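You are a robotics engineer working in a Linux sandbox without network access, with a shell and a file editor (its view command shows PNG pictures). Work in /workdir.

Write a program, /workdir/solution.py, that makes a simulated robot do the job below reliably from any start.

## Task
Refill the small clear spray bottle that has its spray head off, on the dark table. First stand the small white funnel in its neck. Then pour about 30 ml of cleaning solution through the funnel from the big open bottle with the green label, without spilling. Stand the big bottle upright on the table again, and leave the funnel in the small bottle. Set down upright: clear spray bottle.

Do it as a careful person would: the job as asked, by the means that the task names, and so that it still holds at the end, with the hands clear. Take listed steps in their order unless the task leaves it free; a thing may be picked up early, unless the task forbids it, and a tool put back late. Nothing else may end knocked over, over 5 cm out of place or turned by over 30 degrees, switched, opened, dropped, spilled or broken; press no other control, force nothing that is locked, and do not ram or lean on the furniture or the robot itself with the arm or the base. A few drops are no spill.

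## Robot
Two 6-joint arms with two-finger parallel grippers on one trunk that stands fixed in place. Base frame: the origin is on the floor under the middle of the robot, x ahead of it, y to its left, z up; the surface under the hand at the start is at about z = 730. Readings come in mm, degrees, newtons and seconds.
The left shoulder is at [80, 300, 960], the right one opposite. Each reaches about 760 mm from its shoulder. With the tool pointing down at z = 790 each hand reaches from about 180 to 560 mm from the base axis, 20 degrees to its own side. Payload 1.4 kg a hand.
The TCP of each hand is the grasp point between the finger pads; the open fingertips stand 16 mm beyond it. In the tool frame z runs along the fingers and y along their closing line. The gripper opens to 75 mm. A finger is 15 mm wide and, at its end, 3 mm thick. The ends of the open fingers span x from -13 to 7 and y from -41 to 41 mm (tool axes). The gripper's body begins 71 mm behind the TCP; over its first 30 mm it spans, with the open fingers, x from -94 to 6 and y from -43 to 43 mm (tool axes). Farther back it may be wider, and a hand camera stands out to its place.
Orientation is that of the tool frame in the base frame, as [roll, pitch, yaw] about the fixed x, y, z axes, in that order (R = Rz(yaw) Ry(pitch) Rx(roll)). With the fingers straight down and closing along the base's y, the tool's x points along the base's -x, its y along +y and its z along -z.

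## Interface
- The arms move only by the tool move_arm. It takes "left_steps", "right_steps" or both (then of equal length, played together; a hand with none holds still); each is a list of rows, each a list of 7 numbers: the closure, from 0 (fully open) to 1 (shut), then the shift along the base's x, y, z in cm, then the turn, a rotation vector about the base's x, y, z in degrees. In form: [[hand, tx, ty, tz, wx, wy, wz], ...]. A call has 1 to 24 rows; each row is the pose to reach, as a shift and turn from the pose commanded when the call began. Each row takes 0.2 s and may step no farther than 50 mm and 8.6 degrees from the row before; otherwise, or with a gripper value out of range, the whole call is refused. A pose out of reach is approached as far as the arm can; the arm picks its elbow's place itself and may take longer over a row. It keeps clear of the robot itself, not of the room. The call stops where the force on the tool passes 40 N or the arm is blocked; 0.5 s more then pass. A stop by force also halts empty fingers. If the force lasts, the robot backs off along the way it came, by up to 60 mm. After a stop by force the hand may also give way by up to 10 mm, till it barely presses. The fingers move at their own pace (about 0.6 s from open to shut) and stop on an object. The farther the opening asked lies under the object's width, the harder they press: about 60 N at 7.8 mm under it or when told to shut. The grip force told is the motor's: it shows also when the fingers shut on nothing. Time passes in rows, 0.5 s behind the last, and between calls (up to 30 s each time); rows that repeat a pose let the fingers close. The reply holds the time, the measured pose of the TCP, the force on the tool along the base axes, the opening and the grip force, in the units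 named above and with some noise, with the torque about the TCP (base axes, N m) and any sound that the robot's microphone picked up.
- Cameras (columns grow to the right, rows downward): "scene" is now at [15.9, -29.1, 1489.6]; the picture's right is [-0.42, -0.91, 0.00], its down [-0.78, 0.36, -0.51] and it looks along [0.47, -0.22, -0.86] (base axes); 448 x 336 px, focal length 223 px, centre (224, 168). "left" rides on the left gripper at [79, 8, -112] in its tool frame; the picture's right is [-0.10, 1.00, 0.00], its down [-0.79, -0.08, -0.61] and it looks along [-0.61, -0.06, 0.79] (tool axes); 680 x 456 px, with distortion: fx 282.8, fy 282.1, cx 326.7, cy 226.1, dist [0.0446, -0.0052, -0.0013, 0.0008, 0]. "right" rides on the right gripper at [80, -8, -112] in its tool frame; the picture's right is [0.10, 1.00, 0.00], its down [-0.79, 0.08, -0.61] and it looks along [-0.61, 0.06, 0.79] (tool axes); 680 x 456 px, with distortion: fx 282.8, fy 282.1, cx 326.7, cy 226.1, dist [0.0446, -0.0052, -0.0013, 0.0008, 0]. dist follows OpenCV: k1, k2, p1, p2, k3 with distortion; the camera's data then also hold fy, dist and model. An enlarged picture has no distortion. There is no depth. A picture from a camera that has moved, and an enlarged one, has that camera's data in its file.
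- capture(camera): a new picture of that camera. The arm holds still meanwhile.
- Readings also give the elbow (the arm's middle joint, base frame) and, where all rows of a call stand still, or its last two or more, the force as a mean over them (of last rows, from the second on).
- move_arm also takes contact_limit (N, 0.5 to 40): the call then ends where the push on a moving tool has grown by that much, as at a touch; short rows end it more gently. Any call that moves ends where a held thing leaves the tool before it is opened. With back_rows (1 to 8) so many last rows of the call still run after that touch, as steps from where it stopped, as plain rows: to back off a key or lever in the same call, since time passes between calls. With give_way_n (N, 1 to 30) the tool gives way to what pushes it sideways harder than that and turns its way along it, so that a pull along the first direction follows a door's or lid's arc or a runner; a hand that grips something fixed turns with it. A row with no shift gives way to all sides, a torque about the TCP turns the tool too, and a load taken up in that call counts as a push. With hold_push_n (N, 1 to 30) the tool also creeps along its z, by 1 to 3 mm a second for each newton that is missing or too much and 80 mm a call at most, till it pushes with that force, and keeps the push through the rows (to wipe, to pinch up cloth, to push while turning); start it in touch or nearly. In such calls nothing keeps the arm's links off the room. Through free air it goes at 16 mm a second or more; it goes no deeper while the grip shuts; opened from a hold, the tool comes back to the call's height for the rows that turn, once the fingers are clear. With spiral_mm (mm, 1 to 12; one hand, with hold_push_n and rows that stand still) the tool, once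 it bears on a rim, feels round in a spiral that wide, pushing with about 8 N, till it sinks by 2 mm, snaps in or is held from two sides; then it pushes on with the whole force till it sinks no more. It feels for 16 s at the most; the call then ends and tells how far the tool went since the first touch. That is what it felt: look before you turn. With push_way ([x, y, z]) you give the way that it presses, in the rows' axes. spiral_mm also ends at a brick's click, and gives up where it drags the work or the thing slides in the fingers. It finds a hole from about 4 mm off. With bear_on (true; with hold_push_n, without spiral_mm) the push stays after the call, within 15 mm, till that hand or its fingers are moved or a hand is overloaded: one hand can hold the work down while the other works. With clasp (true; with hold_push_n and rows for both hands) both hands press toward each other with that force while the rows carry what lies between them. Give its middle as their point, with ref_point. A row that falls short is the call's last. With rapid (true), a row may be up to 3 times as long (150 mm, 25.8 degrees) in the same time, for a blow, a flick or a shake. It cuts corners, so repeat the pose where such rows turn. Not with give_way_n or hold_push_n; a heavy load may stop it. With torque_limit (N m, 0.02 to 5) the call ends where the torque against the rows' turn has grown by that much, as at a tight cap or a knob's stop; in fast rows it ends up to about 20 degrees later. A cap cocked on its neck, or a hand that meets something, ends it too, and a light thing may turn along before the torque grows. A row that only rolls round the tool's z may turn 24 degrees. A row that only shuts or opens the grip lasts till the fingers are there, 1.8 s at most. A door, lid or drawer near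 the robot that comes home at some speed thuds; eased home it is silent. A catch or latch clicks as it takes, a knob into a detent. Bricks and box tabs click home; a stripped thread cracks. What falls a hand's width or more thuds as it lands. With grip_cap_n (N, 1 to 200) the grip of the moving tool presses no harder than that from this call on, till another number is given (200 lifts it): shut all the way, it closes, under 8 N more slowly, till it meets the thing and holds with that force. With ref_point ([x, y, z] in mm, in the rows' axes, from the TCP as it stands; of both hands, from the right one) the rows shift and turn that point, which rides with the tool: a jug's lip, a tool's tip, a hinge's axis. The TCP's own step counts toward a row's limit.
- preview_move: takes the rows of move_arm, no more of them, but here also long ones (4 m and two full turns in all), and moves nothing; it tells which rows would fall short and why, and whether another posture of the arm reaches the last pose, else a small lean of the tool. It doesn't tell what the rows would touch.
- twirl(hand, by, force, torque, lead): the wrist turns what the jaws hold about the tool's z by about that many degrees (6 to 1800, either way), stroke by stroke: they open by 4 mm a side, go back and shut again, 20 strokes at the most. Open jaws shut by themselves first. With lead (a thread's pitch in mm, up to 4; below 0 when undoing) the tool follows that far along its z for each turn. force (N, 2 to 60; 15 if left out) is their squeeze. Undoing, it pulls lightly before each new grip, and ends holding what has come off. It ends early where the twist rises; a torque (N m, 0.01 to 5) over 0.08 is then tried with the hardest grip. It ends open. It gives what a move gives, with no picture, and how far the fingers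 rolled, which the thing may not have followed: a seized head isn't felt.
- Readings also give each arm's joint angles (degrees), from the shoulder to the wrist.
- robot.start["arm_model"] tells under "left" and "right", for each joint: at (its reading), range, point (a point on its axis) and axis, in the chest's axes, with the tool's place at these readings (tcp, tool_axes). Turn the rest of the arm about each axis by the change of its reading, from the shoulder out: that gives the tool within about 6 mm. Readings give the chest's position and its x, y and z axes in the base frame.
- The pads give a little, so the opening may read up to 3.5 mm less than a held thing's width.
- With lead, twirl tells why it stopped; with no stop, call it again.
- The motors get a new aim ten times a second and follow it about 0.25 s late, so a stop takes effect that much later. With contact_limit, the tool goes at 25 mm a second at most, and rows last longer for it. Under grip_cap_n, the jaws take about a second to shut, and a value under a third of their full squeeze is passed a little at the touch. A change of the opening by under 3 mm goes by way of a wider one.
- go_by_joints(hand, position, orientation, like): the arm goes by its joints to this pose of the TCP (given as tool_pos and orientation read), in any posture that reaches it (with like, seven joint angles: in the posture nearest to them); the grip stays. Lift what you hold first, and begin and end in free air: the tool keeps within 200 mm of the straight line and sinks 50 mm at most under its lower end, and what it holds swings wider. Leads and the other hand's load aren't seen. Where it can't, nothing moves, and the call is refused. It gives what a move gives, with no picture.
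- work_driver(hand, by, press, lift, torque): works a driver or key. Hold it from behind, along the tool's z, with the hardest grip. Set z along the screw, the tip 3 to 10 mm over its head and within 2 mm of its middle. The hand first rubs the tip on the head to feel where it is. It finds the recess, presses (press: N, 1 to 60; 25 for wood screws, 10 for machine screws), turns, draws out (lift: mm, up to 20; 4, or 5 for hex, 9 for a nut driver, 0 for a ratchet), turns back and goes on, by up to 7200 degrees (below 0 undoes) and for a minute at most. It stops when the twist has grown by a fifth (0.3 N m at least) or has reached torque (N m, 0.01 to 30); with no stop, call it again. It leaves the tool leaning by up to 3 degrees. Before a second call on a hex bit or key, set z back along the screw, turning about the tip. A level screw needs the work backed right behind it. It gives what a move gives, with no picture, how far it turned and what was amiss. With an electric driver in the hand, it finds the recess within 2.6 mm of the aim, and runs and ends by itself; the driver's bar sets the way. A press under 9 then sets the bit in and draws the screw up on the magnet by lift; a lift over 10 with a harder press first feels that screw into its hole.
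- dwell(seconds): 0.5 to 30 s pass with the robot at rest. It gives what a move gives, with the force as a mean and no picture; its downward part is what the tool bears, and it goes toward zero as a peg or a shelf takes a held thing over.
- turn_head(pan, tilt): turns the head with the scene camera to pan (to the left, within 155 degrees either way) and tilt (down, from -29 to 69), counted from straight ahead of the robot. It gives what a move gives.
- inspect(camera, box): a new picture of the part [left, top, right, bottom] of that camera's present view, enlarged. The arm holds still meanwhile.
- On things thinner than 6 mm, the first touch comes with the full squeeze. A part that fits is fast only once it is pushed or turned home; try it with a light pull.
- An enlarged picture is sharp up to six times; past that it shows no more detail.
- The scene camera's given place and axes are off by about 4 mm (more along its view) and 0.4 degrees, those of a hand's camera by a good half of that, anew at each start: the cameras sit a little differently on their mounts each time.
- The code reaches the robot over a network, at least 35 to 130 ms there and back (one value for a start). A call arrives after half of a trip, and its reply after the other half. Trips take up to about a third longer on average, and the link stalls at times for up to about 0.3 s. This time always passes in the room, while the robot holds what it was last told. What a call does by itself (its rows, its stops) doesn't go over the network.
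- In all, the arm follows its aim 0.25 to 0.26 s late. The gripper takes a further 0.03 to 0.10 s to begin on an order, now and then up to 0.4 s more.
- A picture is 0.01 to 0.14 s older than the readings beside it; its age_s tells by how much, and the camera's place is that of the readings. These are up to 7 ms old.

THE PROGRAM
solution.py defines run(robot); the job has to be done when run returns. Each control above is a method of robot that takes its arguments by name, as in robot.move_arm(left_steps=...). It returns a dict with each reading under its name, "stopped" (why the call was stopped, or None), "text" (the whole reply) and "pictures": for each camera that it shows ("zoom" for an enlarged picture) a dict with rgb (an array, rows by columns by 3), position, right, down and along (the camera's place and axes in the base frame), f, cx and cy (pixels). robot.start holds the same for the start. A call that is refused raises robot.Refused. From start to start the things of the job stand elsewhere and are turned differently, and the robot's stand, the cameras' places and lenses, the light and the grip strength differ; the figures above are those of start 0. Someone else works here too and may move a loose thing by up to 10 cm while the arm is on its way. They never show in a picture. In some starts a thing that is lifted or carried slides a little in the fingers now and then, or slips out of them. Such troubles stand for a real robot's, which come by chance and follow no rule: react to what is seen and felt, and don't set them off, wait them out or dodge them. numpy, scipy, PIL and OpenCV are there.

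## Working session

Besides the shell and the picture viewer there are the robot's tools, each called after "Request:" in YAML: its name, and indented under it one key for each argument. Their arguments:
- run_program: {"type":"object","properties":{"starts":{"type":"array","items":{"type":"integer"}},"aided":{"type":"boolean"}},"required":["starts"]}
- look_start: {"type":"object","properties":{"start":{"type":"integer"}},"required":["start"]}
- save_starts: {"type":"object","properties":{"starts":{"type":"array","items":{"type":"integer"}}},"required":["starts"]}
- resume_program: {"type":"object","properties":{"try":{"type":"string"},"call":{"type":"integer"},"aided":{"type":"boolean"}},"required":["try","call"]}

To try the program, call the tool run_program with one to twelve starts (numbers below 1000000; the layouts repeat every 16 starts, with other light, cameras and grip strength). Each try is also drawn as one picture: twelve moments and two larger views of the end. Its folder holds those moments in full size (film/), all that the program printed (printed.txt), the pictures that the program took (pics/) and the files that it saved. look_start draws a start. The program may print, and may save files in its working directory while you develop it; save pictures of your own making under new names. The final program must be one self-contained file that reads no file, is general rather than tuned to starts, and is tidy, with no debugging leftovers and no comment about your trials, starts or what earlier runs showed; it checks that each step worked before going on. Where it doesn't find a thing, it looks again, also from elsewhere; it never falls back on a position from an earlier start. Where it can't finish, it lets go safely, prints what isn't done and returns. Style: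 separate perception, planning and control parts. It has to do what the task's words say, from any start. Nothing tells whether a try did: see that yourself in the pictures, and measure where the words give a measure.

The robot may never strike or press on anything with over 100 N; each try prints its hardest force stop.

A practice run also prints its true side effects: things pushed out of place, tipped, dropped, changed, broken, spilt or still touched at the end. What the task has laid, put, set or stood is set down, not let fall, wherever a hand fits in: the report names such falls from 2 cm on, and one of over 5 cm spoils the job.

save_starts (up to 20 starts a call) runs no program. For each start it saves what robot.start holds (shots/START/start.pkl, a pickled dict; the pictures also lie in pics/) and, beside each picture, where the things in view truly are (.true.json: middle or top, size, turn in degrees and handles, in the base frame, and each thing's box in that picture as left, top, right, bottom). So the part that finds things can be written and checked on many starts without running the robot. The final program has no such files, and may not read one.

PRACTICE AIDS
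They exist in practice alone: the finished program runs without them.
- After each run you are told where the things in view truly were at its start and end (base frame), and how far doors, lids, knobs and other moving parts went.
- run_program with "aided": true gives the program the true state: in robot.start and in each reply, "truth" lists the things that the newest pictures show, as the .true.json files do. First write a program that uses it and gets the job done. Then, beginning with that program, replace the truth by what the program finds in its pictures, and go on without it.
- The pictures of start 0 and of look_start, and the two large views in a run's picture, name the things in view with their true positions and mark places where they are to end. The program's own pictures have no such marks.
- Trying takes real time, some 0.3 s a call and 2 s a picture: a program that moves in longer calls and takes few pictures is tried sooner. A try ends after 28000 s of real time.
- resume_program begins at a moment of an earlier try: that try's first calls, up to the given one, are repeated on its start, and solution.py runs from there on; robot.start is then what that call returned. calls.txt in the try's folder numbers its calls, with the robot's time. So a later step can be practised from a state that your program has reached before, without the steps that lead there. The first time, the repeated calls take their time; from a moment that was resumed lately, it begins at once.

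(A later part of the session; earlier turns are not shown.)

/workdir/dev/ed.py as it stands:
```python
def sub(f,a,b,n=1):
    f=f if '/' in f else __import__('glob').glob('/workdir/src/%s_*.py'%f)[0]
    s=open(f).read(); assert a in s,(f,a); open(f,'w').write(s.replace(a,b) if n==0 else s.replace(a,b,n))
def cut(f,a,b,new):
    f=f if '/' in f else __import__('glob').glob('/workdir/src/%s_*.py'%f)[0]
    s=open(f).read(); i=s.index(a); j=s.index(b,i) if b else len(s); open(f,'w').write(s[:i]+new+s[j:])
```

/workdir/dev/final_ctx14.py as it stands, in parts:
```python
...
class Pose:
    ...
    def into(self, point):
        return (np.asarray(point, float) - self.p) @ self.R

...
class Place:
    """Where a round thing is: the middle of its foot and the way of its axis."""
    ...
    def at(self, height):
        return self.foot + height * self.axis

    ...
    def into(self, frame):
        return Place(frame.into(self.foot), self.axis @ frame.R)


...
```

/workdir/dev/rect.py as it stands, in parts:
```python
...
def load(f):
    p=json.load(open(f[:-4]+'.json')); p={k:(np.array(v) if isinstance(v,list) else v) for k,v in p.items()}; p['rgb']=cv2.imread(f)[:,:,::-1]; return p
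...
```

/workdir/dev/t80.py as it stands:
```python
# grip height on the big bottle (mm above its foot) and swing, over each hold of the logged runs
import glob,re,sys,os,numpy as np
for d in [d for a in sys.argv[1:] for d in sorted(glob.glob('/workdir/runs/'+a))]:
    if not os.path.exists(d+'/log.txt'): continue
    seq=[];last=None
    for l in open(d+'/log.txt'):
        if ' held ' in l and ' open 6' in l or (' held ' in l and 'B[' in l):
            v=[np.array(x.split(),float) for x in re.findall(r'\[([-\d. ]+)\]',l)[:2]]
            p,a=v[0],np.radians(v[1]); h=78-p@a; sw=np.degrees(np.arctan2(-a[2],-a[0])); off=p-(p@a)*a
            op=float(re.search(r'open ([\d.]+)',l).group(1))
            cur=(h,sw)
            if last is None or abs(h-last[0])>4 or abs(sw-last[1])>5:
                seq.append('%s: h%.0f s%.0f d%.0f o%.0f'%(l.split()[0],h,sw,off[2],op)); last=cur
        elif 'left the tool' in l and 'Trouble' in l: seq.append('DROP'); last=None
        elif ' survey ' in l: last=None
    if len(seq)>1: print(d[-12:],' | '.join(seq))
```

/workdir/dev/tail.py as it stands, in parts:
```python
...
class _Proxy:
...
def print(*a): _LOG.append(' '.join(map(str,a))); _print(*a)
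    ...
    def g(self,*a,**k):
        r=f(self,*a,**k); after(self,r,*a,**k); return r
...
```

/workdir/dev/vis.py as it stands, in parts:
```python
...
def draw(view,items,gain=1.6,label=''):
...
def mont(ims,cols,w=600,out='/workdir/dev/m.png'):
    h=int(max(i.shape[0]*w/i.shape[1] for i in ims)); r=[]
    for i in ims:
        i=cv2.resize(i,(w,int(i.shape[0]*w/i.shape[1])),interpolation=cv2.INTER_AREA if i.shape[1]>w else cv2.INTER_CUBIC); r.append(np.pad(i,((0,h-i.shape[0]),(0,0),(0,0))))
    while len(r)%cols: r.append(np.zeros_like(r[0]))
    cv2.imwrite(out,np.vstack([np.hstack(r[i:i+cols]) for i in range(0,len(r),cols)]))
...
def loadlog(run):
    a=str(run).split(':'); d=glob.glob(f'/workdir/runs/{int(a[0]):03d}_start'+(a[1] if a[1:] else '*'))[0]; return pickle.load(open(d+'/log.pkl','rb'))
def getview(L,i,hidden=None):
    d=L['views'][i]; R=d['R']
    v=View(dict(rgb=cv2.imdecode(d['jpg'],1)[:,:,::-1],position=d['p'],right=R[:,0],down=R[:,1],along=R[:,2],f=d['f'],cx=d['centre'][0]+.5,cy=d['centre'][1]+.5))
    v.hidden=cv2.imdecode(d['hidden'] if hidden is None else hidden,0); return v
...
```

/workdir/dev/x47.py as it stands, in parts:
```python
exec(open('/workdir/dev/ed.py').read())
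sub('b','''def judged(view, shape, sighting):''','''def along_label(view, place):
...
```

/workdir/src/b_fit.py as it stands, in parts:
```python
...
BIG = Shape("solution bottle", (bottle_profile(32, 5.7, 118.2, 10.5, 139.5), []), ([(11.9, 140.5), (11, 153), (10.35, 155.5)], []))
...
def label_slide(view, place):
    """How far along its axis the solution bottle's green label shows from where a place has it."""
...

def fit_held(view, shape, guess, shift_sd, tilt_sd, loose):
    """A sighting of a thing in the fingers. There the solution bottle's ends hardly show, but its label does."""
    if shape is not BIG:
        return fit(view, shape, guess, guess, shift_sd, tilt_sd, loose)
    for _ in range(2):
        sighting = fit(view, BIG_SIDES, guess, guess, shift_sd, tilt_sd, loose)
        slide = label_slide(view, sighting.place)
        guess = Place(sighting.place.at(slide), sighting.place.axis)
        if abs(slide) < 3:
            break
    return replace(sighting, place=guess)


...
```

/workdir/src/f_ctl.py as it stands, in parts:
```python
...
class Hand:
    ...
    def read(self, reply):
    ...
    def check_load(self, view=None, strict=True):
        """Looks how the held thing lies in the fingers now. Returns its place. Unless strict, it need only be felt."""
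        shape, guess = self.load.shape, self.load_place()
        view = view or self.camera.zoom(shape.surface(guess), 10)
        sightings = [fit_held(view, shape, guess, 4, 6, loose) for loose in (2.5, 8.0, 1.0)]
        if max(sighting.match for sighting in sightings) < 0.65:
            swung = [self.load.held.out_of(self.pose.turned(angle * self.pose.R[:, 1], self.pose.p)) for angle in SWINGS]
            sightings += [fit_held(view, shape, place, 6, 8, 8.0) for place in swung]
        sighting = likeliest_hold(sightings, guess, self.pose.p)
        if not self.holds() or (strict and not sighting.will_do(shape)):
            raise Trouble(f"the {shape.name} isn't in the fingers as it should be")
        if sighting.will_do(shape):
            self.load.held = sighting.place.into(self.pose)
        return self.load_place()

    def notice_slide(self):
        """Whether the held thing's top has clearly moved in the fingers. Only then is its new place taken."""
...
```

Request:
run_program:
  starts: [219,215,210,212,211,214,209,203]
  aided: true

```text
start 219: the program ran to its end; ended at 471 s after 322 calls; force stops 0; side effects: none; picture: runs/054_start219/film.png
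truly, at the start (base frame, mm): small white funnel middle [588.0, 36.0, 760.0], turned -113.0 degrees; white-topped spray bottle middle [564.0, -82.0, 777.0], turned -1.0 degrees; solution bottle middle [753.0, -231.0, 808.0], turned 94.0 degrees; dark table top [600.0, 242.0, 730.0], turned 180.0 degrees; blue spray button middle [470.0, 600.0, 837.0], slid to -0.0 (shut 0.0, open 5.0); blue spray head middle [470.0, 600.0, 805.0], turned 0.0 degrees; blue-topped spray bottle middle [470.0, 600.0, 776.0], turned 0.0 degrees; pink spray button middle [625.0, -231.0, 837.0], slid to -0.0 (shut 0.0, open 5.0); white spray button middle [522.0, -310.0, 740.0], slid to -0.0 (shut 0.0, open 5.0)
truly, at the end (base frame, mm): small white funnel middle [564.0, -82.0, 828.0], turned -113.0 degrees; white-topped spray bottle middle [564.0, -82.0, 777.0], turned -1.0 degrees; solution bottle middle [734.0, -232.0, 808.0], turned 106.0 degrees; dark table top [600.0, 242.0, 730.0], turned 180.0 degrees
truly, parts that move: blue spray button slides from 0 (shut) to 5 (open) mm: -0 at the start, -0 to -0 on the way, -0 at the end; pink spray button slides from 0 (shut) to 5 (open) mm: -0 at the start, -0 to -0 on the way, -0 at the end; white spray button slides from 0 (shut) to 5 (open) mm: -0 at the start, -0 to -0 on the way, -0 at the end; flip lid of the solution bottle turns from 0 (shut) to 150 (open) degrees: -0 at the start, -0 to -0 on the way, -0 at the end; purple spray button slides from 0 (shut) to 5 (open) mm: -0 at the start, -0 to -0 on the way, -0 at the end; dip tube of the pink head turns from -32 (shut) to 32 (open) degrees: -0.1 at the start, -0.1 to -0.1 on the way, -0.1 at the end; dip tube of the purple head turns from -32 (shut) to 32 (open) degrees: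 -0.1 at the start, -0.1 to -0.1 on the way, -0.1 at the end; dip tube of the white head turns from -32 (shut) to 32 (open) degrees: -0.1 at the start, -0.1 to -0.1 on the way, -0.1 at the end
   [92 move_arm] stopped in row 7 (right hand): the held thing left the tool; the commanded pose is now the measured one ['stopped in row 7 (right hand): the held thing left the tool; the commanded pose is now the measured one']
Trouble: stopped in row 7 (right hand): the held thing left the tool; the commanded pose is now the measured one.
The solution bottle has slipped out of the fingers.
Trouble: pretended slide 0.
Trouble: pretended slide 1.
Trouble: pretended slide 2.
Done: the funnel stands in the spray bottle, which holds about 30 ml.
real 1050 cpu 72

start 215: the program ran to its end; ended at 563 s after 361 calls; force stops 0; side effects: none; picture: runs/054_start215/film.png
truly, at the start (base frame, mm): small white funnel middle [263.0, 68.0, 760.0], turned 57.0 degrees; white-topped spray bottle middle [399.0, -62.0, 777.0], turned 127.0 degrees; solution bottle middle [675.0, -236.0, 808.0], turned -28.0 degrees; dark table top [650.0, 242.0, 730.0], turned 180.0 degrees; pink spray button middle [464.0, -231.0, 837.0], slid to -0.0 (shut 0.0, open 5.0); pink spray head middle [464.0, -231.0, 805.0], turned -140.0 degrees; purple spray button middle [521.0, -223.0, 837.0], slid to -0.0 (shut 0.0, open 5.0); purple spray head middle [521.0, -223.0, 805.0], turned -30.0 degrees; pink-topped spray bottle middle [464.0, -231.0, 776.0], turned -140.0 degrees; white spray button middle [365.0, -319.0, 740.0], slid to -0.0 (shut 0.0, open 5.0); white spray head middle [396.0, -312.0, 740.0], turned -77.0 degrees; dip tube of the pink head middle [467.0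, -229.0, 756.0], turned to -0.1 degrees (shut -32.0, open 32.0); dip tube of the white head middle [445.0, -300.0, 744.0], turned to -0.3 degrees (shut -32.0, open 32.0); purple-topped spray bottle middle [521.0, -223.0, 776.0], turned -30.0 degrees; dip tube of the purple head middle [517.0, -225.0, 756.0], turned to -0.1 degrees (shut -32.0, open 32.0); blue spray button middle [520.0, 600.0, 837.0], slid to -0.0 (shut 0.0, open 5.0)
truly, at the end (base frame, mm): small white funnel middle [399.0, -62.0, 828.0], turned 12.0 degrees; white-topped spray bottle middle [399.0, -62.0, 777.0], turned 127.0 degrees; solution bottle middle [658.0, -226.0, 808.0], turned -15.0 degrees; dark table top [650.0, 242.0, 730.0], turned 180.0 degrees; pink spray button middle [464.0, -231.0, 837.0], slid to -0.0 (shut 0.0, open 5.0); pink spray head middle [464.0, -231.0, 805.0], turned -140.0 degrees; white spray button middle [365.0, -319.0, 740.0], slid to -0.0 (shut 0.0, open 5.0); white spray head middle [396.0, -312.0, 740.0], turned -77.0 degrees; purple spray button middle [521.0, -223.0, 837.0], slid to -0.0 (shut 0.0, open 5.0); pink-topped spray bottle middle [464.0, -231.0, 776.0], turned -140.0 degrees; purple spray head middle [521.0, -223.0, 805.0], turned -30.0 degrees; dip tube of the white head middle [445.0, -300.0, 744.0], turned to -0.3 degrees (shut -32.0, open 32.0); dip tube of the pink head middle [467.0, -229.0, 756.0], turned to -0.1 degrees (shut -32.0, open 32.0); purple-topped spray bottle middle [521.0, -223.0, 776.0], turned -30.0 degrees; dip tube of the purple head middle [517.0, -225.0, 756.0], turned to -0.1 degrees (shut -32.0, open 32.0)
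truly, parts that move: pink spray button slides from 0 (shut) to 5 (open) mm: -0 at the start, -0 to -0 on the way, -0 at the end; purple spray button slides from 0 (shut) to 5 (open) mm: -0 at the start, -0 to -0 on the way, -0 at the end; white spray button slides from 0 (shut) to 5 (open) mm: -0 at the start, -0 to -0 on the way, -0 at the end; dip tube of the pink head turns from -32 (shut) to 32 (open) degrees: -0.1 at the start, -0.1 to -0.1 on the way, -0.1 at the end; dip tube of the white head turns from -32 (shut) to 32 (open) degrees: -0.3 at the start, -0.3 to -0.3 on the way, -0.3 at the end; dip tube of the purple head turns from -32 (shut) to 32 (open) degrees: -0.1 at the start, -0.1 to -0.1 on the way, -0.1 at the end; blue spray button slides from 0 (shut) to 5 (open) mm: -0 at the start, -0 to -0 on the way, -0 at the end; flip lid of the solution bottle turns from 0 (shut) to 150 (open) degrees: -0 at the start, -0 to -0 on the way, -0 at the end
   [84 move_arm] stopped in row 6 (right hand): the held thing left the tool; the commanded pose is now the measured one ['stopped in row 6 (right hand): the held thing left the tool; the commanded pose is now the measured one']
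Trouble: stopped in row 6 (right hand): the held thing left the tool; the commanded pose is now the measured one.
The solution bottle has slipped out of the fingers.
Trouble: pretended slide 0.
Trouble: the solution bottle has slid in the fingers.
Trouble: pretended slide 1.
Trouble: pretended slide 2.
Done: the funnel stands in the spray bottle, which holds about 30 ml.
real 1216 cpu 84

start 210: the program ran to its end; ended at 508 s after 347 calls; force stops 0; side effects: none; picture: runs/054_start210/film.png
truly, at the start (base frame, mm): small white funnel middle [274.0, 26.0, 760.0], turned -159.0 degrees; white-topped spray bottle middle [422.0, -76.0, 777.0], turned -60.0 degrees; solution bottle middle [780.0, -278.0, 808.0], turned -113.0 degrees; dark table top [600.0, 242.0, 730.0], turned 180.0 degrees; blue-topped spray bottle middle [470.0, 600.0, 776.0], turned 0.0 degrees; folded duster middle [699.0, 435.0, 741.0]; pink spray button middle [533.0, -151.0, 837.0], slid to -0.0 (shut 0.0, open 5.0); white spray button middle [427.0, -219.0, 740.0], slid to -0.0 (shut 0.0, open 5.0); green spray head middle [580.0, 620.0, 807.0], turned -120.0 degrees; white spray head middle [457.0, -208.0, 740.0], turned 111.0 degrees; pink spray head middle [533.0, -151.0, 805.0], turned -140.0 degrees; green-topped spray bottle middle [580.0, 620.0, 777.0], turned -120.0 degrees; dip tube of the green head middle [580.0, 616.0, 756.0], turned to -0.1 degrees (shut -32.0, open 32.0); pink-topped spray bottle middle [533.0, -151.0, 776.0], turned -140.0 degrees; dip tube of the white head middle [504.0, -188.0, 736.0], turned to 0.4 degrees (shut -32.0, open 32.0); purple spray button middle [589.0, -142.0, 837.0], slid to -0.0 (shut 0.0, open 5.0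)
truly, at the end (base frame, mm): small white funnel middle [422.0, -76.0, 828.0], turned -174.0 degrees; white-topped spray bottle middle [422.0, -76.0, 777.0], turned -60.0 degrees; solution bottle middle [750.0, -278.0, 808.0], turned -115.0 degrees; dark table top [600.0, 242.0, 730.0], turned 180.0 degrees; white spray button middle [427.0, -219.0, 740.0], slid to -0.0 (shut 0.0, open 5.0); white spray head middle [457.0, -208.0, 740.0], turned 111.0 degrees; pink spray button middle [533.0, -151.0, 837.0], slid to -0.0 (shut 0.0, open 5.0); pink spray head middle [533.0, -151.0, 805.0], turned -140.0 degrees
truly, parts that move: pink spray button slides from 0 (shut) to 5 (open) mm: -0 at the start, -0 to -0 on the way, -0 at the end; white spray button slides from 0 (shut) to 5 (open) mm: -0 at the start, -0 to -0 on the way, -0 at the end; dip tube of the green head turns from -32 (shut) to 32 (open) degrees: -0.1 at the start, -0.1 to -0.1 on the way, -0.1 at the end; dip tube of the white head turns from -32 (shut) to 32 (open) degrees: 0.4 at the start, 0.4 to 0.4 on the way, 0.4 at the end; purple spray button slides from 0 (shut) to 5 (open) mm: -0 at the start, -0 to -0 on the way, -0 at the end; dip tube of the pink head turns from -32 (shut) to 32 (open) degrees: -0.1 at the start, -0.1 to -0.1 on the way, -0.1 at the end; dip tube of the purple head turns from -32 (shut) to 32 (open) degrees: -0.1 at the start, -0.1 to -0.1 on the way, -0.1 at the end; flip lid of the solution bottle turns from 0 (shut) to 150 (open) degrees: -0 at the start, -0 to -0 on the way, -0 at the end
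Trouble: the funnel isn't where it was.
Trouble: pretended slide 0.
Trouble: pretended slide 1.
Trouble: pretended slide 2.
Done: the funnel stands in the spray bottle, which holds about 30 ml.
real 1094 cpu 79

start 212: the program ran to its end; ended at 554 s after 369 calls; force stops 0; side effects: none; picture: runs/054_start212/film.png
truly, at the start (base frame, mm): small white funnel middle [348.0, -4.0, 760.0], turned 159.0 degrees; white-topped spray bottle middle [494.0, -319.0, 777.0], turned -149.0 degrees; solution bottle middle [787.0, -275.0, 808.0], turned -52.0 degrees; dark table top [600.0, 192.0, 730.0], turned -180.0 degrees; white spray button middle [420.0, -278.0, 740.0], slid to -0.0 (shut 0.0, open 5.0); white spray head middle [450.0, -268.0, 740.0], turned -70.0 degrees; pink spray button middle [533.0, -227.0, 837.0], slid to -0.0 (shut 0.0, open 5.0); pink spray head middle [533.0, -227.0, 805.0], turned -140.0 degrees; blue spray button middle [470.0, 550.0, 837.0], slid to -0.0 (shut 0.0, open 5.0); blue spray head middle [470.0, 550.0, 805.0], turned 0.0 degrees; dip tube of the white head middle [499.0, -254.0, 739.0], turned to 0.1 degrees (shut -32.0, open 32.0); pink-topped spray bottle middle [533.0, -227.0, 776.0], turned -140.0 degrees; purple spray button middle [589.0, -218.0, 837.0], slid to -0.0 (shut 0.0, open 5.0); purple spray head middle [589.0, -218.0, 805.0], turned -30.0 degrees; dip tube of the pink head middle [536.0, -225.0, 756.0], turned to -0.1 degrees (shut -32.0, open 32.0); blue-topped spray bottle middle [470.0, 550.0, 776.0], turned 0.0 degrees
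truly, at the end (base frame, mm): small white funnel middle [494.0, -319.0, 828.0], turned 109.0 degrees; white-topped spray bottle middle [494.0, -319.0, 777.0], turned -149.0 degrees; solution bottle middle [677.0, -312.0, 808.0], turned -49.0 degrees; dark table top [600.0, 192.0, 730.0], turned -180.0 degrees; white spray button middle [420.0, -278.0, 740.0], slid to -0.0 (shut 0.0, open 5.0); pink spray button middle [533.0, -227.0, 837.0], slid to -0.0 (shut 0.0, open 5.0); white spray head middle [450.0, -268.0, 740.0], turned -70.0 degrees; pink spray head middle [533.0, -227.0, 805.0], turned -140.0 degrees; blue spray button middle [470.0, 550.0, 837.0], slid to -0.0 (shut 0.0, open 5.0); blue spray head middle [470.0, 550.0, 805.0], turned 0.0 degrees
truly, parts that move: white spray button slides from 0 (shut) to 5 (open) mm: -0 at the start, -0 to -0 on the way, -0 at the end; pink spray button slides from 0 (shut) to 5 (open) mm: -0 at the start, -0 to -0 on the way, -0 at the end; blue spray button slides from 0 (shut) to 5 (open) mm: -0 at the start, -0 to -0 on the way, -0 at the end; dip tube of the white head turns from -32 (shut) to 32 (open) degrees: 0.1 at the start, 0.1 to 0.1 on the way, 0.1 at the end; purple spray button slides from 0 (shut) to 5 (open) mm: -0 at the start, -0 to -0 on the way, -0 at the end; dip tube of the pink head turns from -32 (shut) to 32 (open) degrees: -0.1 at the start, -0.1 to -0.1 on the way, -0.1 at the end; dip tube of the purple head turns from -32 (shut) to 32 (open) degrees: -0.1 at the start, -0.1 to -0.1 on the way, -0.1 at the end; flip lid of the solution bottle turns from 0 (shut) to 150 (open) degrees: -0 at the start, -0 to -0 on the way, -0 at the end
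Trouble: pretended slide 0.
Trouble: pretended slide 1.
Trouble: the solution bottle has slid in the fingers.
Trouble: pretended slide 2.
Done: the funnel stands in the spray bottle, which holds about 30 ml.
real 1189 cpu 80

start 211: the program ran to its end; ended at 409 s after 276 calls; force stops 0; side effects: none; picture: runs/054_start211/film.png
truly, at the start (base frame, mm): small white funnel middle [362.0, 208.0, 760.0], turned 26.0 degrees; white-topped spray bottle middle [451.0, 3.0, 777.0], turned 51.0 degrees; solution bottle middle [476.0, 317.0, 808.0], turned 151.0 degrees; dark table top [253.0, 595.0, 730.0], turned -135.0 degrees; pink spray button middle [450.0, 124.0, 837.0], slid to -0.0 (shut 0.0, open 5.0); pink spray head middle [450.0, 124.0, 805.0], turned -95.0 degrees; purple spray button middle [485.0, 170.0, 837.0], slid to -0.0 (shut 0.0, open 5.0); white spray button middle [366.0, 41.0, 740.0], slid to -0.0 (shut 0.0, open 5.0); purple spray head middle [485.0, 170.0, 805.0], turned 15.0 degrees; white spray head middle [378.0, 70.0, 740.0], turned -22.0 degrees; dip tube of the white head middle [399.0, 117.0, 737.0], turned to 0.3 degrees (shut -32.0, open 32.0); pink-topped spray bottle middle [450.0, 124.0, 776.0], turned -95.0 degrees; dip tube of the pink head middle [451.0, 127.0, 756.0], turned to -0.1 degrees (shut -32.0, open 32.0); purple-topped spray bottle middle [485.0, 170.0, 776.0], turned 15.0 degrees; dip tube of the purple head middle [483.0, 166.0, 756.0], turned to -0.1 degrees (shut -32.0, open 32.0)
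truly, at the end (base frame, mm): small white funnel middle [451.0, 3.0, 828.0], turned 3.0 degrees; white-topped spray bottle middle [451.0, 3.0, 777.0], turned 51.0 degrees; solution bottle middle [487.0, 326.0, 808.0], turned 141.0 degrees; dark table top [253.0, 595.0, 730.0], turned -135.0 degrees; pink spray button middle [450.0, 124.0, 837.0], slid to -0.0 (shut 0.0, open 5.0); purple spray button middle [485.0, 170.0, 837.0], slid to -0.0 (shut 0.0, open 5.0); pink spray head middle [450.0, 124.0, 805.0], turned -95.0 degrees; purple spray head middle [485.0, 170.0, 805.0], turned 15.0 degrees; pink-topped spray bottle middle [450.0, 124.0, 776.0], turned -95.0 degrees; purple-topped spray bottle middle [485.0, 170.0, 776.0], turned 15.0 degrees; dip tube of the white head middle [399.0, 117.0, 737.0], turned to 0.3 degrees (shut -32.0, open 32.0); dip tube of the pink head middle [451.0, 127.0, 756.0], turned to -0.1 degrees (shut -32.0, open 32.0); dip tube of the purple head middle [483.0, 166.0, 756.0], turned to -0.1 degrees (shut -32.0, open 32.0); white spray head middle [378.0, 70.0, 740.0], turned -22.0 degrees
truly, parts that move: pink spray button slides from 0 (shut) to 5 (open) mm: -0 at the start, -0 to -0 on the way, -0 at the end; purple spray button slides from 0 (shut) to 5 (open) mm: -0 at the start, -0 to -0 on the way, -0 at the end; white spray button slides from 0 (shut) to 5 (open) mm: -0 at the start, -0 to -0 on the way, -0 at the end; dip tube of the white head turns from -32 (shut) to 32 (open) degrees: 0.3 at the start, 0.3 to 0.3 on the way, 0.3 at the end; dip tube of the pink head turns from -32 (shut) to 32 (open) degrees: -0.1 at the start, -0.1 to -0.1 on the way, -0.1 at the end; dip tube of the purple head turns from -32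 (shut) to 32 (open) degrees: -0.1 at the start, -0.1 to -0.1 on the way, -0.1 at the end; flip lid of the solution bottle turns from 0 (shut) to 150 (open) degrees: -0 at the start, -0 to -0 on the way, -0 at the end
Trouble: pretended slide 0.
Trouble: pretended slide 1.
Trouble: pretended slide 2.
Done: the funnel stands in the spray bottle, which holds about 30 ml.
real 996 cpu 50

start 214: the program ran to its end; ended at 400 s after 272 calls; force stops 0; side effects: none; picture: runs/054_start214/film.png
truly, at the start (base frame, mm): small white funnel middle [288.0, -67.0, 760.0], turned -94.0 degrees; white-topped spray bottle middle [242.0, -213.0, 777.0], turned -39.0 degrees; solution bottle middle [680.0, -210.0, 808.0], turned -148.0 degrees; dark table top [600.0, 292.0, 730.0], turned -180.0 degrees; pink spray button middle [423.0, -181.0, 837.0], slid to -0.0 (shut 0.0, open 5.0); pink spray head middle [423.0, -181.0, 805.0], turned -140.0 degrees; purple spray button middle [480.0, -173.0, 837.0], slid to -0.0 (shut 0.0, open 5.0); purple spray head middle [480.0, -173.0, 805.0], turned -30.0 degrees; pink-topped spray bottle middle [423.0, -181.0, 776.0], turned -140.0 degrees; dip tube of the pink head middle [426.0, -179.0, 756.0], turned to -0.1 degrees (shut -32.0, open 32.0); purple-topped spray bottle middle [480.0, -173.0, 776.0], turned -30.0 degrees; dip tube of the purple head middle [476.0, -174.0, 756.0], turned to -0.1 degrees (shut -32.0, open 32.0); blue spray button middle [470.0, 650.0, 837.0], slid to -0.0 (shut 0.0, open 5.0); blue spray head middle [470.0, 650.0, 805.0], turned 0.0 degrees
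truly, at the end (base frame, mm): small white funnel middle [242.0, -213.0, 828.0], turned -169.0 degrees; white-topped spray bottle middle [242.0, -213.0, 777.0], turned -39.0 degrees; solution bottle middle [670.0, -209.0, 808.0], turned -151.0 degrees; dark table top [600.0, 292.0, 730.0], turned -180.0 degrees; pink spray button middle [423.0, -181.0, 837.0], slid to -0.0 (shut 0.0, open 5.0); pink spray head middle [423.0, -181.0, 805.0], turned -140.0 degrees; purple spray button middle [480.0, -173.0, 837.0], slid to -0.0 (shut 0.0, open 5.0); purple spray head middle [480.0, -173.0, 805.0], turned -30.0 degrees; pink-topped spray bottle middle [423.0, -181.0, 776.0], turned -140.0 degrees; dip tube of the pink head middle [426.0, -179.0, 756.0], turned to -0.1 degrees (shut -32.0, open 32.0); purple-topped spray bottle middle [480.0, -173.0, 776.0], turned -30.0 degrees; dip tube of the purple head middle [476.0, -174.0, 756.0], turned to -0.1 degrees (shut -32.0, open 32.0)
truly, parts that move: pink spray button slides from 0 (shut) to 5 (open) mm: -0 at the start, -0 to -0 on the way, -0 at the end; purple spray button slides from 0 (shut) to 5 (open) mm: -0 at the start, -0 to -0 on the way, -0 at the end; dip tube of the pink head turns from -32 (shut) to 32 (open) degrees: -0.1 at the start, -0.1 to -0.1 on the way, -0.1 at the end; dip tube of the purple head turns from -32 (shut) to 32 (open) degrees: -0.1 at the start, -0.1 to -0.1 on the way, -0.1 at the end; blue spray button slides from 0 (shut) to 5 (open) mm: -0 at the start, -0 to -0 on the way, -0 at the end; white spray button slides from 0 (shut) to 5 (open) mm: -0 at the start, -0 to -0 on the way, -0 at the end; flip lid of the solution bottle turns from 0 (shut) to 150 (open) degrees: -0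 at the start, -0 to -0 on the way, -0 at the end
Trouble: pretended slide 0.
Trouble: pretended slide 1.
Trouble: pretended slide 2.
Done: the funnel stands in the spray bottle, which holds about 30 ml.
real 908 cpu 66

start 209: the program ran to its end; ended at 600 s after 392 calls; force stops 0; side effects: none; picture: runs/054_start209/film.png
truly, at the start (base frame, mm): small white funnel middle [311.0, -199.0, 760.0], turned 94.0 degrees; white-topped spray bottle middle [403.0, -244.0, 777.0], turned -152.0 degrees; solution bottle middle [678.0, -285.0, 808.0], turned -49.0 degrees; dark table top [600.0, 192.0, 730.0], turned -180.0 degrees; pink spray button middle [497.0, -281.0, 837.0], slid to -0.0 (shut 0.0, open 5.0); white spray button middle [385.0, -331.0, 741.0], slid to -0.0 (shut 0.0, open 5.0); pink spray head middle [497.0, -281.0, 805.0], turned -140.0 degrees; white spray head middle [415.0, -320.0, 740.0], turned -71.0 degrees; purple spray button middle [554.0, -273.0, 837.0], slid to -0.0 (shut 0.0, open 5.0); dip tube of the white head middle [464.0, -306.0, 737.0], turned to 0.0 degrees (shut -32.0, open 32.0); pink-topped spray bottle middle [497.0, -281.0, 776.0], turned -140.0 degrees; blue spray button middle [470.0, 550.0, 837.0], slid to -0.0 (shut 0.0, open 5.0); purple spray head middle [554.0, -273.0, 805.0], turned -30.0 degrees; blue spray head middle [470.0, 550.0, 805.0], turned 0.0 degrees; dip tube of the pink head middle [500.0, -279.0, 756.0], turned to -0.1 degrees (shut -32.0, open 32.0); purple-topped spray bottle middle [554.0, -273.0, 776.0], turned -30.0 degrees
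truly, at the end (base frame, mm): small white funnel middle [403.0, -244.0, 828.0], turned -163.0 degrees; white-topped spray bottle middle [403.0, -244.0, 777.0], turned -152.0 degrees; solution bottle middle [688.0, -289.0, 808.0], turned -55.0 degrees; dark table top [600.0, 192.0, 730.0], turned -180.0 degrees; pink spray button middle [497.0, -281.0, 837.0], slid to -0.0 (shut 0.0, open 5.0); pink spray head middle [497.0, -281.0, 805.0], turned -140.0 degrees; white spray button middle [385.0, -331.0, 741.0], slid to -0.0 (shut 0.0, open 5.0); white spray head middle [415.0, -320.0, 740.0], turned -71.0 degrees; purple spray button middle [554.0, -273.0, 837.0], slid to -0.0 (shut 0.0, open 5.0); pink-topped spray bottle middle [497.0, -281.0, 776.0], turned -140.0 degrees; dip tube of the white head middle [464.0, -306.0, 737.0], turned to 0.0 degrees (shut -32.0, open 32.0); purple spray head middle [554.0, -273.0, 805.0], turned -30.0 degrees; dip tube of the pink head middle [500.0, -279.0, 756.0], turned to -0.1 degrees (shut -32.0, open 32.0); blue spray button middle [470.0, 550.0, 837.0], slid to -0.0 (shut 0.0, open 5.0); blue spray head middle [470.0, 550.0, 805.0], turned 0.0 degrees
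truly, parts that move: pink spray button slides from 0 (shut) to 5 (open) mm: -0 at the start, -0 to -0 on the way, -0 at the end; white spray button slides from 0 (shut) to 5 (open) mm: -0 at the start, -0 to -0 on the way, -0 at the end; purple spray button slides from 0 (shut) to 5 (open) mm: -0 at the start, -0 to -0 on the way, -0 at the end; dip tube of the white head turns from -32 (shut) to 32 (open) degrees: 0 at the start, 0 to 0 on the way, 0 at the end; blue spray button slides from 0 (shut) to 5 (open) mm: -0 at the start, -0 to -0 on the way, -0 at the end; dip tube of the pink head turns from -32 (shut) to 32 (open) degrees: -0.1 at the start, -0.1 to -0.1 on the way, -0.1 at the end; dip tube of the purple head turns from -32 (shut) to 32 (open) degrees: -0.1 at the start, -0.1 to -0.1 on the way, -0.1 at the end; flip lid of the solution bottle turns from 0 (shut) to 150 (open) degrees: -0 at the start, -0 to -0 on the way, -0 at the end
Trouble: the funnel isn't where it was.
   [140 move_arm] stopped in row 6 (right hand): the held thing left the tool; the commanded pose is now the measured one ['stopped in row 6 (right hand): the held thing left the tool; the commanded pose is now the measured one']
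Trouble: stopped in row 6 (right hand): the held thing left the tool; the commanded pose is now the measured one.
The solution bottle has slipped out of the fingers.
Trouble: pretended slide 0.
Trouble: the solution bottle has slid in the fingers.
Trouble: pretended slide 1.
Trouble: pretended slide 2.
Done: the funnel stands in the spray bottle, which holds about 30 ml.
real 1285 cpu 112

start 203: the program ran to its end; ended at 535 s after 315 calls; force stops 0; side effects: none; picture: runs/054_start203/film.png
truly, at the start (base frame, mm): small white funnel middle [588.0, 36.0, 760.0], turned -113.0 degrees; white-topped spray bottle middle [564.0, -82.0, 777.0], turned -1.0 degrees; solution bottle middle [753.0, -231.0, 808.0], turned 94.0 degrees; dark table top [600.0, 242.0, 730.0], turned 180.0 degrees; blue spray button middle [470.0, 600.0, 837.0], slid to -0.0 (shut 0.0, open 5.0); blue spray head middle [470.0, 600.0, 805.0], turned 0.0 degrees; white spray button middle [522.0, -310.0, 740.0], slid to -0.0 (shut 0.0, open 5.0); pink spray button middle [625.0, -231.0, 837.0], slid to -0.0 (shut 0.0, open 5.0); white spray head middle [552.0, -302.0, 740.0], turned 104.0 degrees; pink spray head middle [625.0, -231.0, 805.0], turned -140.0 degrees; blue-topped spray bottle middle [470.0, 600.0, 776.0], turned 0.0 degrees; pink-topped spray bottle middle [625.0, -231.0, 776.0], turned -140.0 degrees; dip tube of the white head middle [601.0, -286.0, 741.0], turned to -0.1 degrees (shut -32.0, open 32.0)
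truly, at the end (base frame, mm): small white funnel middle [564.0, -82.0, 828.0], turned -121.0 degrees; white-topped spray bottle middle [564.0, -82.0, 777.0], turned 0.0 degrees; solution bottle middle [757.0, -227.0, 808.0], turned 94.0 degrees; dark table top [600.0, 242.0, 730.0], turned 180.0 degrees
truly, parts that move: blue spray button slides from 0 (shut) to 5 (open) mm: -0 at the start, -0 to -0 on the way, -0 at the end; white spray button slides from 0 (shut) to 5 (open) mm: -0 at the start, -0 to -0 on the way, -0 at the end; pink spray button slides from 0 (shut) to 5 (open) mm: -0 at the start, -0 to -0 on the way, -0 at the end; dip tube of the white head turns from -32 (shut) to 32 (open) degrees: -0.1 at the start, -0.1 to -0.1 on the way, -0.1 at the end; flip lid of the solution bottle turns from 0 (shut) to 150 (open) degrees: -0 at the start, -0 to -0 on the way, -0 at the end; purple spray button slides from 0 (shut) to 5 (open) mm: -0 at the start, -0 to -0 on the way, -0 at the end; dip tube of the pink head turns from -32 (shut) to 32 (open) degrees: -0.1 at the start, -0.1 to -0.1 on the way, -0.1 at the end; dip tube of the purple head turns from -32 (shut) to 32 (open) degrees: -0.1 at the start, -0.1 to -0.1 on the way, -0.1 at the end
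Trouble: the funnel isn't where it was.
Trouble: pretended slide 0.
Trouble: pretended slide 1.
Trouble: pretended slide 2.
Done: the funnel stands in the spray bottle, which holds about 30 ml.
real 1152 cpu 80
```

```bash
cd /workdir; python3 dev/t80.py '054*' | cut -c1-420; grep -h " held " runs/054_*/log.txt | grep "B\[" | awk '{for(i=1;i<=NF;i++) if($i=="open") print int($(i+2))}' | sort -n | uniq -c | tr '\n' ';'; echo; grep "move origin\| plan \|grip height\|Trouble" runs/054_start212/log.txt | cut -c1-200
```

```text
054_start203 192.5: h109 s25 d-1 o62 | 255.2: h97 s26 d-1 o63 | 352.6: h106 s26 d-0 o62 | 457.0: h106 s25 d-1 o62
054_start209 185.7: h70 s35 d-1 o62 | DROP | 236.2: h69 s35 d-1 o62 | 299.2: h72 s35 d-2 o62 | 307.9: h111 s29 d-1 o61 | 366.1: h68 s36 d-1 o61 | 446.9: h70 s34 d1 o61 | 467.5: h74 s39 d-1 o61 | 535.6: h70 s35 d-1 o61 | 559.1: h71 s44 d0 o61 | 572.5: h76 s47 d-1 o61
054_start210 139.4: h106 s18 d1 o62 | 221.9: h76 s25 d-2 o62 | 327.0: h93 s25 d6 o63 | 439.6: h73 s26 d2 o63
054_start211 107.7: h75 s25 d1 o62 | 163.0: h73 s26 d0 o63 | 245.6: h72 s26 d2 o62 | 339.6: h74 s26 d1 o61 | 358.5: h81 s33 d2 o61 | 387.0: h84 s38 d2 o62
054_start212 106.8: h104 s16 d1 o63 | 182.9: h73 s27 d0 o61 | 206.7: h81 s29 d1 o61 | 270.9: h75 s25 d1 o62 | 288.3: h113 s23 d-9 o61 | 372.9: h86 s30 d-1 o62 | 399.2: h88 s39 d-1 o61 | 413.0: h90 s48 d1 o62 | 483.6: h76 s27 d-3 o63 | 525.9: h78 s33 d-3 o61 | 529.4: h85 s35 d-4 o61
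054_start214 99.4: h99 s35 d1 o63 | 163.4: h101 s31 d-1 o63 | 245.1: h97 s32 d2 o62 | 340.6: h99 s32 d1 o63 | 362.8: h100 s38 d-1 o62
054_start215 99.0: h72 s35 d-3 o62 | DROP | 156.6: h73 s35 d-3 o61 | 220.5: h71 s36 d-3 o61 | 228.7: h109 s29 d-4 o62 | 287.7: h70 s36 d-2 o62 | 322.1: h75 s38 d-2 o61 | 382.3: h91 s34 d2 o61 | 402.2: h91 s41 d-1 o61 | 431.6: h94 s47 d-0 o61 | 491.3: h84 s36 d2 o62 | 517.9: h88 s42 d1 o62
054_start219 105.2: h97 s25 d-1 o63 | DROP | 163.4: h105 s24 d0 o63 | 227.9: h99 s33 d3 o62 | 315.1: h96 s26 d-2 o63 | 407.9: h97 s34 d1 o63
      1 40;      5 42;      1 43;      2 44;      5 45;      4 46;      1 47;      8 48;     23 49;     37 50;      7 51;     11 53;     23 54;      6 55;     28 56;     11 57;     35 58;     27 59;
  6.4 #16 f25 v2 plan ['right', '27 Grip(yaw=(45), pitch=70, height=57.0, pad=(-4, 0, 0))', '28 0']
 70.3 #74 f145 v23 plan ['right', '12 Grip(yaw=(5), pitch=17, height=108, pad=(-3, 0, 0))', '25 Pour(yaw=(-45), skew=-15)', '23 (Pose(p=array([480.5, -63.6, 903.9]), R=array([[-0. ,  1. ,  0. ],\n    
116.7 #95 f204 v31 grip height 104.25 of 108
Trouble: pretended slide 0.
116.7 #96 f207 v32 move origin 15 (array([-12.,  -0.,   0.]), array([0., 0., 0.]))
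146.8 #123 f250 v36 plan ['right', '17 Grip(yaw=(0), pitch=25, height=78, pad=(-3, 0, 0))', '27 Pour(yaw=(-45), skew=-28)', '23 (Pose(p=array([480.5, -63.6, 903.9]), R=array([[-0. ,  1. ,  0. ],\n    
188.9 #143 f289 v44 grip height 73.03 of 78
197.7 #146 f292 v45 grip height 72.26 of 78
Trouble: pretended slide 1.
197.7 #147 f295 v46 move origin 6 (array([-12.,  -0.,   0.]), array([0., 0., 0.]))
235.9 #175 f330 v50 plan ['right', '21 Grip(yaw=(5), pitch=25, height=78, pad=(-3, 0, 0))', '27 Pour(yaw=(-45), skew=-28)', '23 (Pose(p=array([480.5, -63.6, 903.9]), R=array([[-0. ,  1. ,  0. ],\n    
279.2 #196 f387 v58 grip height 74.64 of 78
Trouble: the solution bottle has slid in the fingers.
288.3 #200 f396 v60 move origin 19 (array([0., 0., 0.]), array([0., 0., 0.]))
332.7 #229 f447 v64 plan ['right', '21 Grip(yaw=(5), pitch=25, height=78, pad=(-3, 0, 0))', '27 Pour(yaw=(-45), skew=-28)', '23 (Pose(p=array([480.5, -63.6, 903.9]), R=array([[-0. ,  1. ,  0. ],\n    
382.3 #256 f495 v75 grip height 86.4 of 78
391.1 #259 f498 v76 grip height 87.47 of 78
394.0 #262 f508 v78 grip height 87.35 of 78
399.2 #266 f518 v80 grip height 87.66 of 78
Trouble: pretended slide 2.
404.0 #269 f521 v81 move origin -38 (array([-60.6, -35. ,   0. ]), array([0., 0., 0.]))
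444.8 #297 f562 v85 plan ['right', '19 Grip(yaw=(25), pitch=25, height=78, pad=(-3, 0, 0))', '27 Pour(yaw=(-45), skew=-28)', '23 (Pose(p=array([480.5, -63.6, 903.9]), R=array([[-0. ,  1. ,  0. ],\n   
492.0 #324 f617 v96 grip height 76.5 of 78
501.6 #327 f620 v97 grip height 76.51 of 78
503.5 #330 f630 v99 grip height 76.29 of 78
505.3 #333 f641 v101 grip height 76.19 of 78
510.4 #337 f651 v103 grip height 76.31 of 78
515.6 #342 f661 v106 move origin 24 (array([0., 0., 0.]), array([0., 0., 0.]))
```

```bash
cd /workdir; grep -n "held\|Trouble" runs/054_start212/log.txt | sed -n '/ 270.9\|270.9 /,/372.9/p' | cut -c1-190; cat > dev/t85.py <<'E'
exec(open('/workdir/dev/vis.py').read())
L=loadlog(sys.argv[1]); ims=[]
for i in map(int,sys.argv[2:]):
    fs=[F for F in L['fits'] if F['view']==i]
    ims.append(draw(getview(L,i),[(BIG,Place(fs[-1]['foot'],fs[-1]['axis']),(0,0,255))] if fs else [],1.3,'v%d'%i))
mont(ims,3,520)
E
python3 dev/t85.py 54:212 56 57 58 59 60 61
```

```text
96:270.9 #191 f369 v57 held [-3.7  0.3  0. ] [-51.8   0.3 -24.6] s0.38 m0.86 open 62.4 40.4 | at [ 766.7 -273.6  811.1] t0.3 B[765, -277, 808] t0
98:279.2 #196 f387 v58 held [-3.7  0.3  0. ] [-51.8   0.3 -24.6] s0.68 m0.36 open 61.3 50.4 | at [ 751.6 -274.8  939.6] t11.5 B[745, -275, 893] t9
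101:288.3 #199 f393 v59 held [36.   0.1  5. ] [-52.6   0.2 -22.6] s0.66 m0.87 open 61.3 50.5 | at [ 478.  -208.5  906. ] t60.5 B[475, -208, 905] t60
102:Trouble: the solution bottle has slid in the fingers.
103:288.3 #200 f396 v60 held [35.7  0.1  4.8] [-52.6   0.1 -22.7] s0.62 m0.90 open 61.3 50.5 | at [ 478.1 -208.7  906.1] t60.5 B[475, -208, 905] t60
106:300.9 #204 f409 v61 held [35.6  0.1  6.5] [-51.    0.5 -26.2] s0.61 m0.38 open 61.3 50.5 | at [ 746.8 -283.9  933.4] t15.4 B[746, -285, 928] t15
108:306.8 #206 f421 v62 held [35.8 -0.1  7.3] [-51.3   0.3 -25.5] s0.58 m0.52 open 61.3 50.6 | at [ 758.2 -275.1  835.6] t3.1 B[756, -279, 831] t2
124:372.9 #251 f492 v74 held [7.3 0.2 3.4] [-49.5  -0.  -28.8] s0.52 m0.89 open 61.7 50.9 | at [ 770.3 -276.1  811.1] t0.9 B[770, -276, 808] t0
```

View /workdir/dev/m.png

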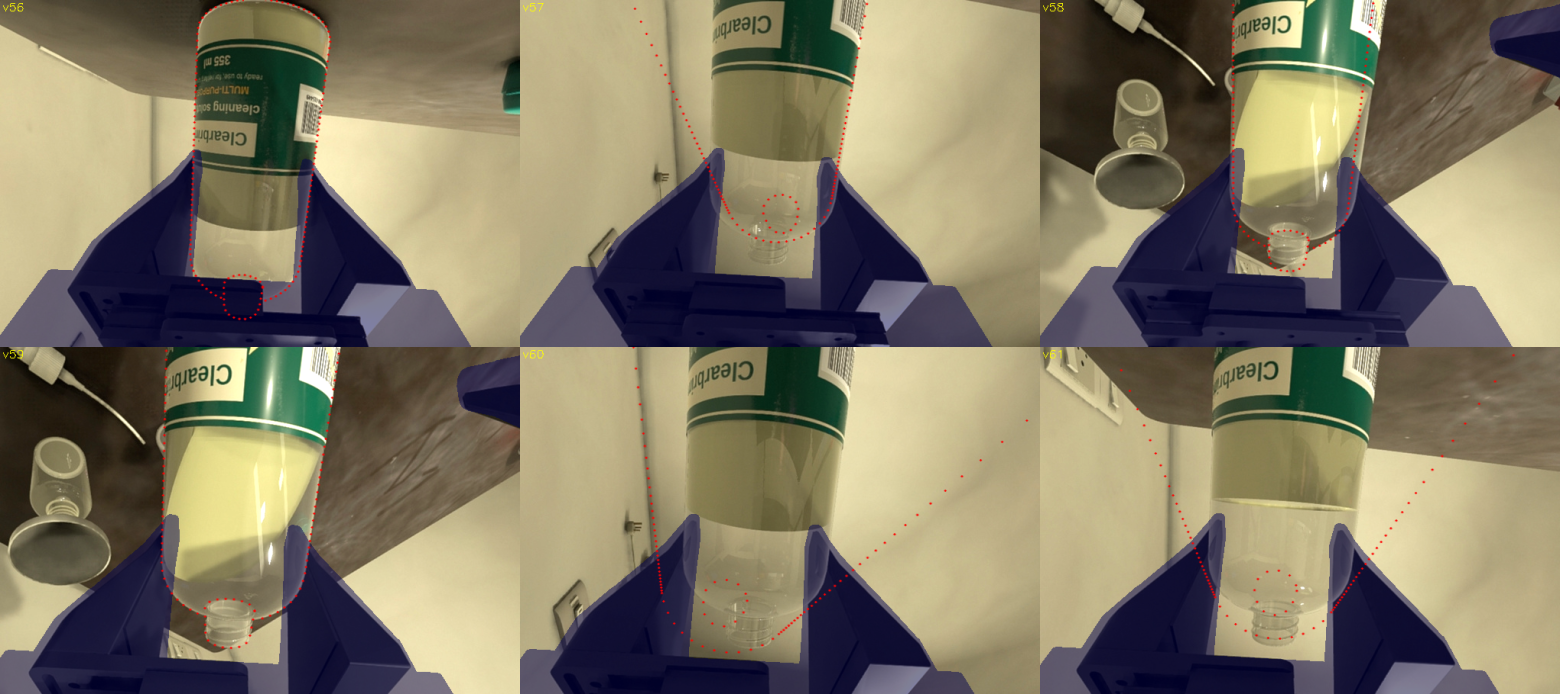

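```bash
cd /workdir; python3 - <<'E'
exec(open('/workdir/dev/ed.py').read())
sub('b','''def fit_held(view, shape, guess, shift_sd, tilt_sd, loose):''','''def by_label(view, place):
    """The solution bottle's place as its label alone tells it, if that has clearly slid along the axis."""
    slide = label_slide(view, place)
    slide += label_slide(view, Place(place.at(slide), place.axis))
    return Place(place.at(slide), place.axis) if abs(slide) > 10 else place


def fit_held(view, shape, guess, shift_sd, tilt_sd, loose):''')
sub('f','''            self.load.held = sighting.place.into(self.pose)
''','''            self.load.held = sighting.place.into(self.pose)
        elif shape is BIG:
            self.load.held = by_label(view, guess).into(self.pose)
''')
E
cat > dev/t86.py <<'E'
exec(open('/workdir/dev/vis.py').read())
import re
n=bad=0
for d in [d for a in sys.argv[1:] for d in sorted(glob.glob('/workdir/runs/'+a))]:
    if not os.path.exists(d+'/log.pkl'): continue
    L=pickle.load(open(d+'/log.pkl','rb')); seen=set()
    for F in L['fits']:
        if 'sides' not in F['shape'] or F['view'] in seen: continue
        seen.add(F['view']); v=getview(L,F['view'],F['hidden']); g=Place(*F['prior'])
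        s=label_slide(v,g); s+=label_slide(v,Place(g.at(s),g.axis)); n+=1
        m=max(f['match'] for f in L['fits'] if f['view']==F['view'] and 'sides' in f['shape']); bad+=m<0.4
        if abs(s)>7 or m<0.4: print(d[-12:],'v%d t%.0f slide %.1f best match %.2f true-believed z %.0f'%(F['view'],L['views'][F['view']]['t'],s,m,F['truth']['solution bottle']['centre'][2]-g.at(78)[2]))
print(n,bad)
E
python3 dev/t86.py '054*' '049*' '044*'
```

```text
054_start209 v71 t308 slide -36.5 best match 0.82 true-believed z -45
054_start210 v70 t327 slide -16.5 best match 0.67 true-believed z -8
054_start212 v46 t207 slide -8.0 best match 0.89 true-believed z -13
054_start212 v57 t279 slide -40.0 best match 0.48 true-believed z -47
054_start212 v58 t288 slide -40.0 best match 0.87 true-believed z -11
054_start212 v73 t373 slide -15.0 best match 0.89 true-believed z -18
054_start215 v58 t229 slide -35.5 best match 0.75 true-believed z -52
054_start215 v87 t382 slide -14.5 best match 0.78 true-believed z -27
054_start215 v95 t432 slide -10.0 best match 0.65 true-believed z -14
054_start215 v108 t491 slide -14.0 best match 0.87 true-believed z -26
049_start205 v34 t123 slide -8.0 best match 0.83 true-believed z -10
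049_start205 v63 t171 slide -8.0 best match 0.62 true-believed z -17
049_start205 v64 t174 slide -13.5 best match 0.51 true-believed z -22
739 0
```

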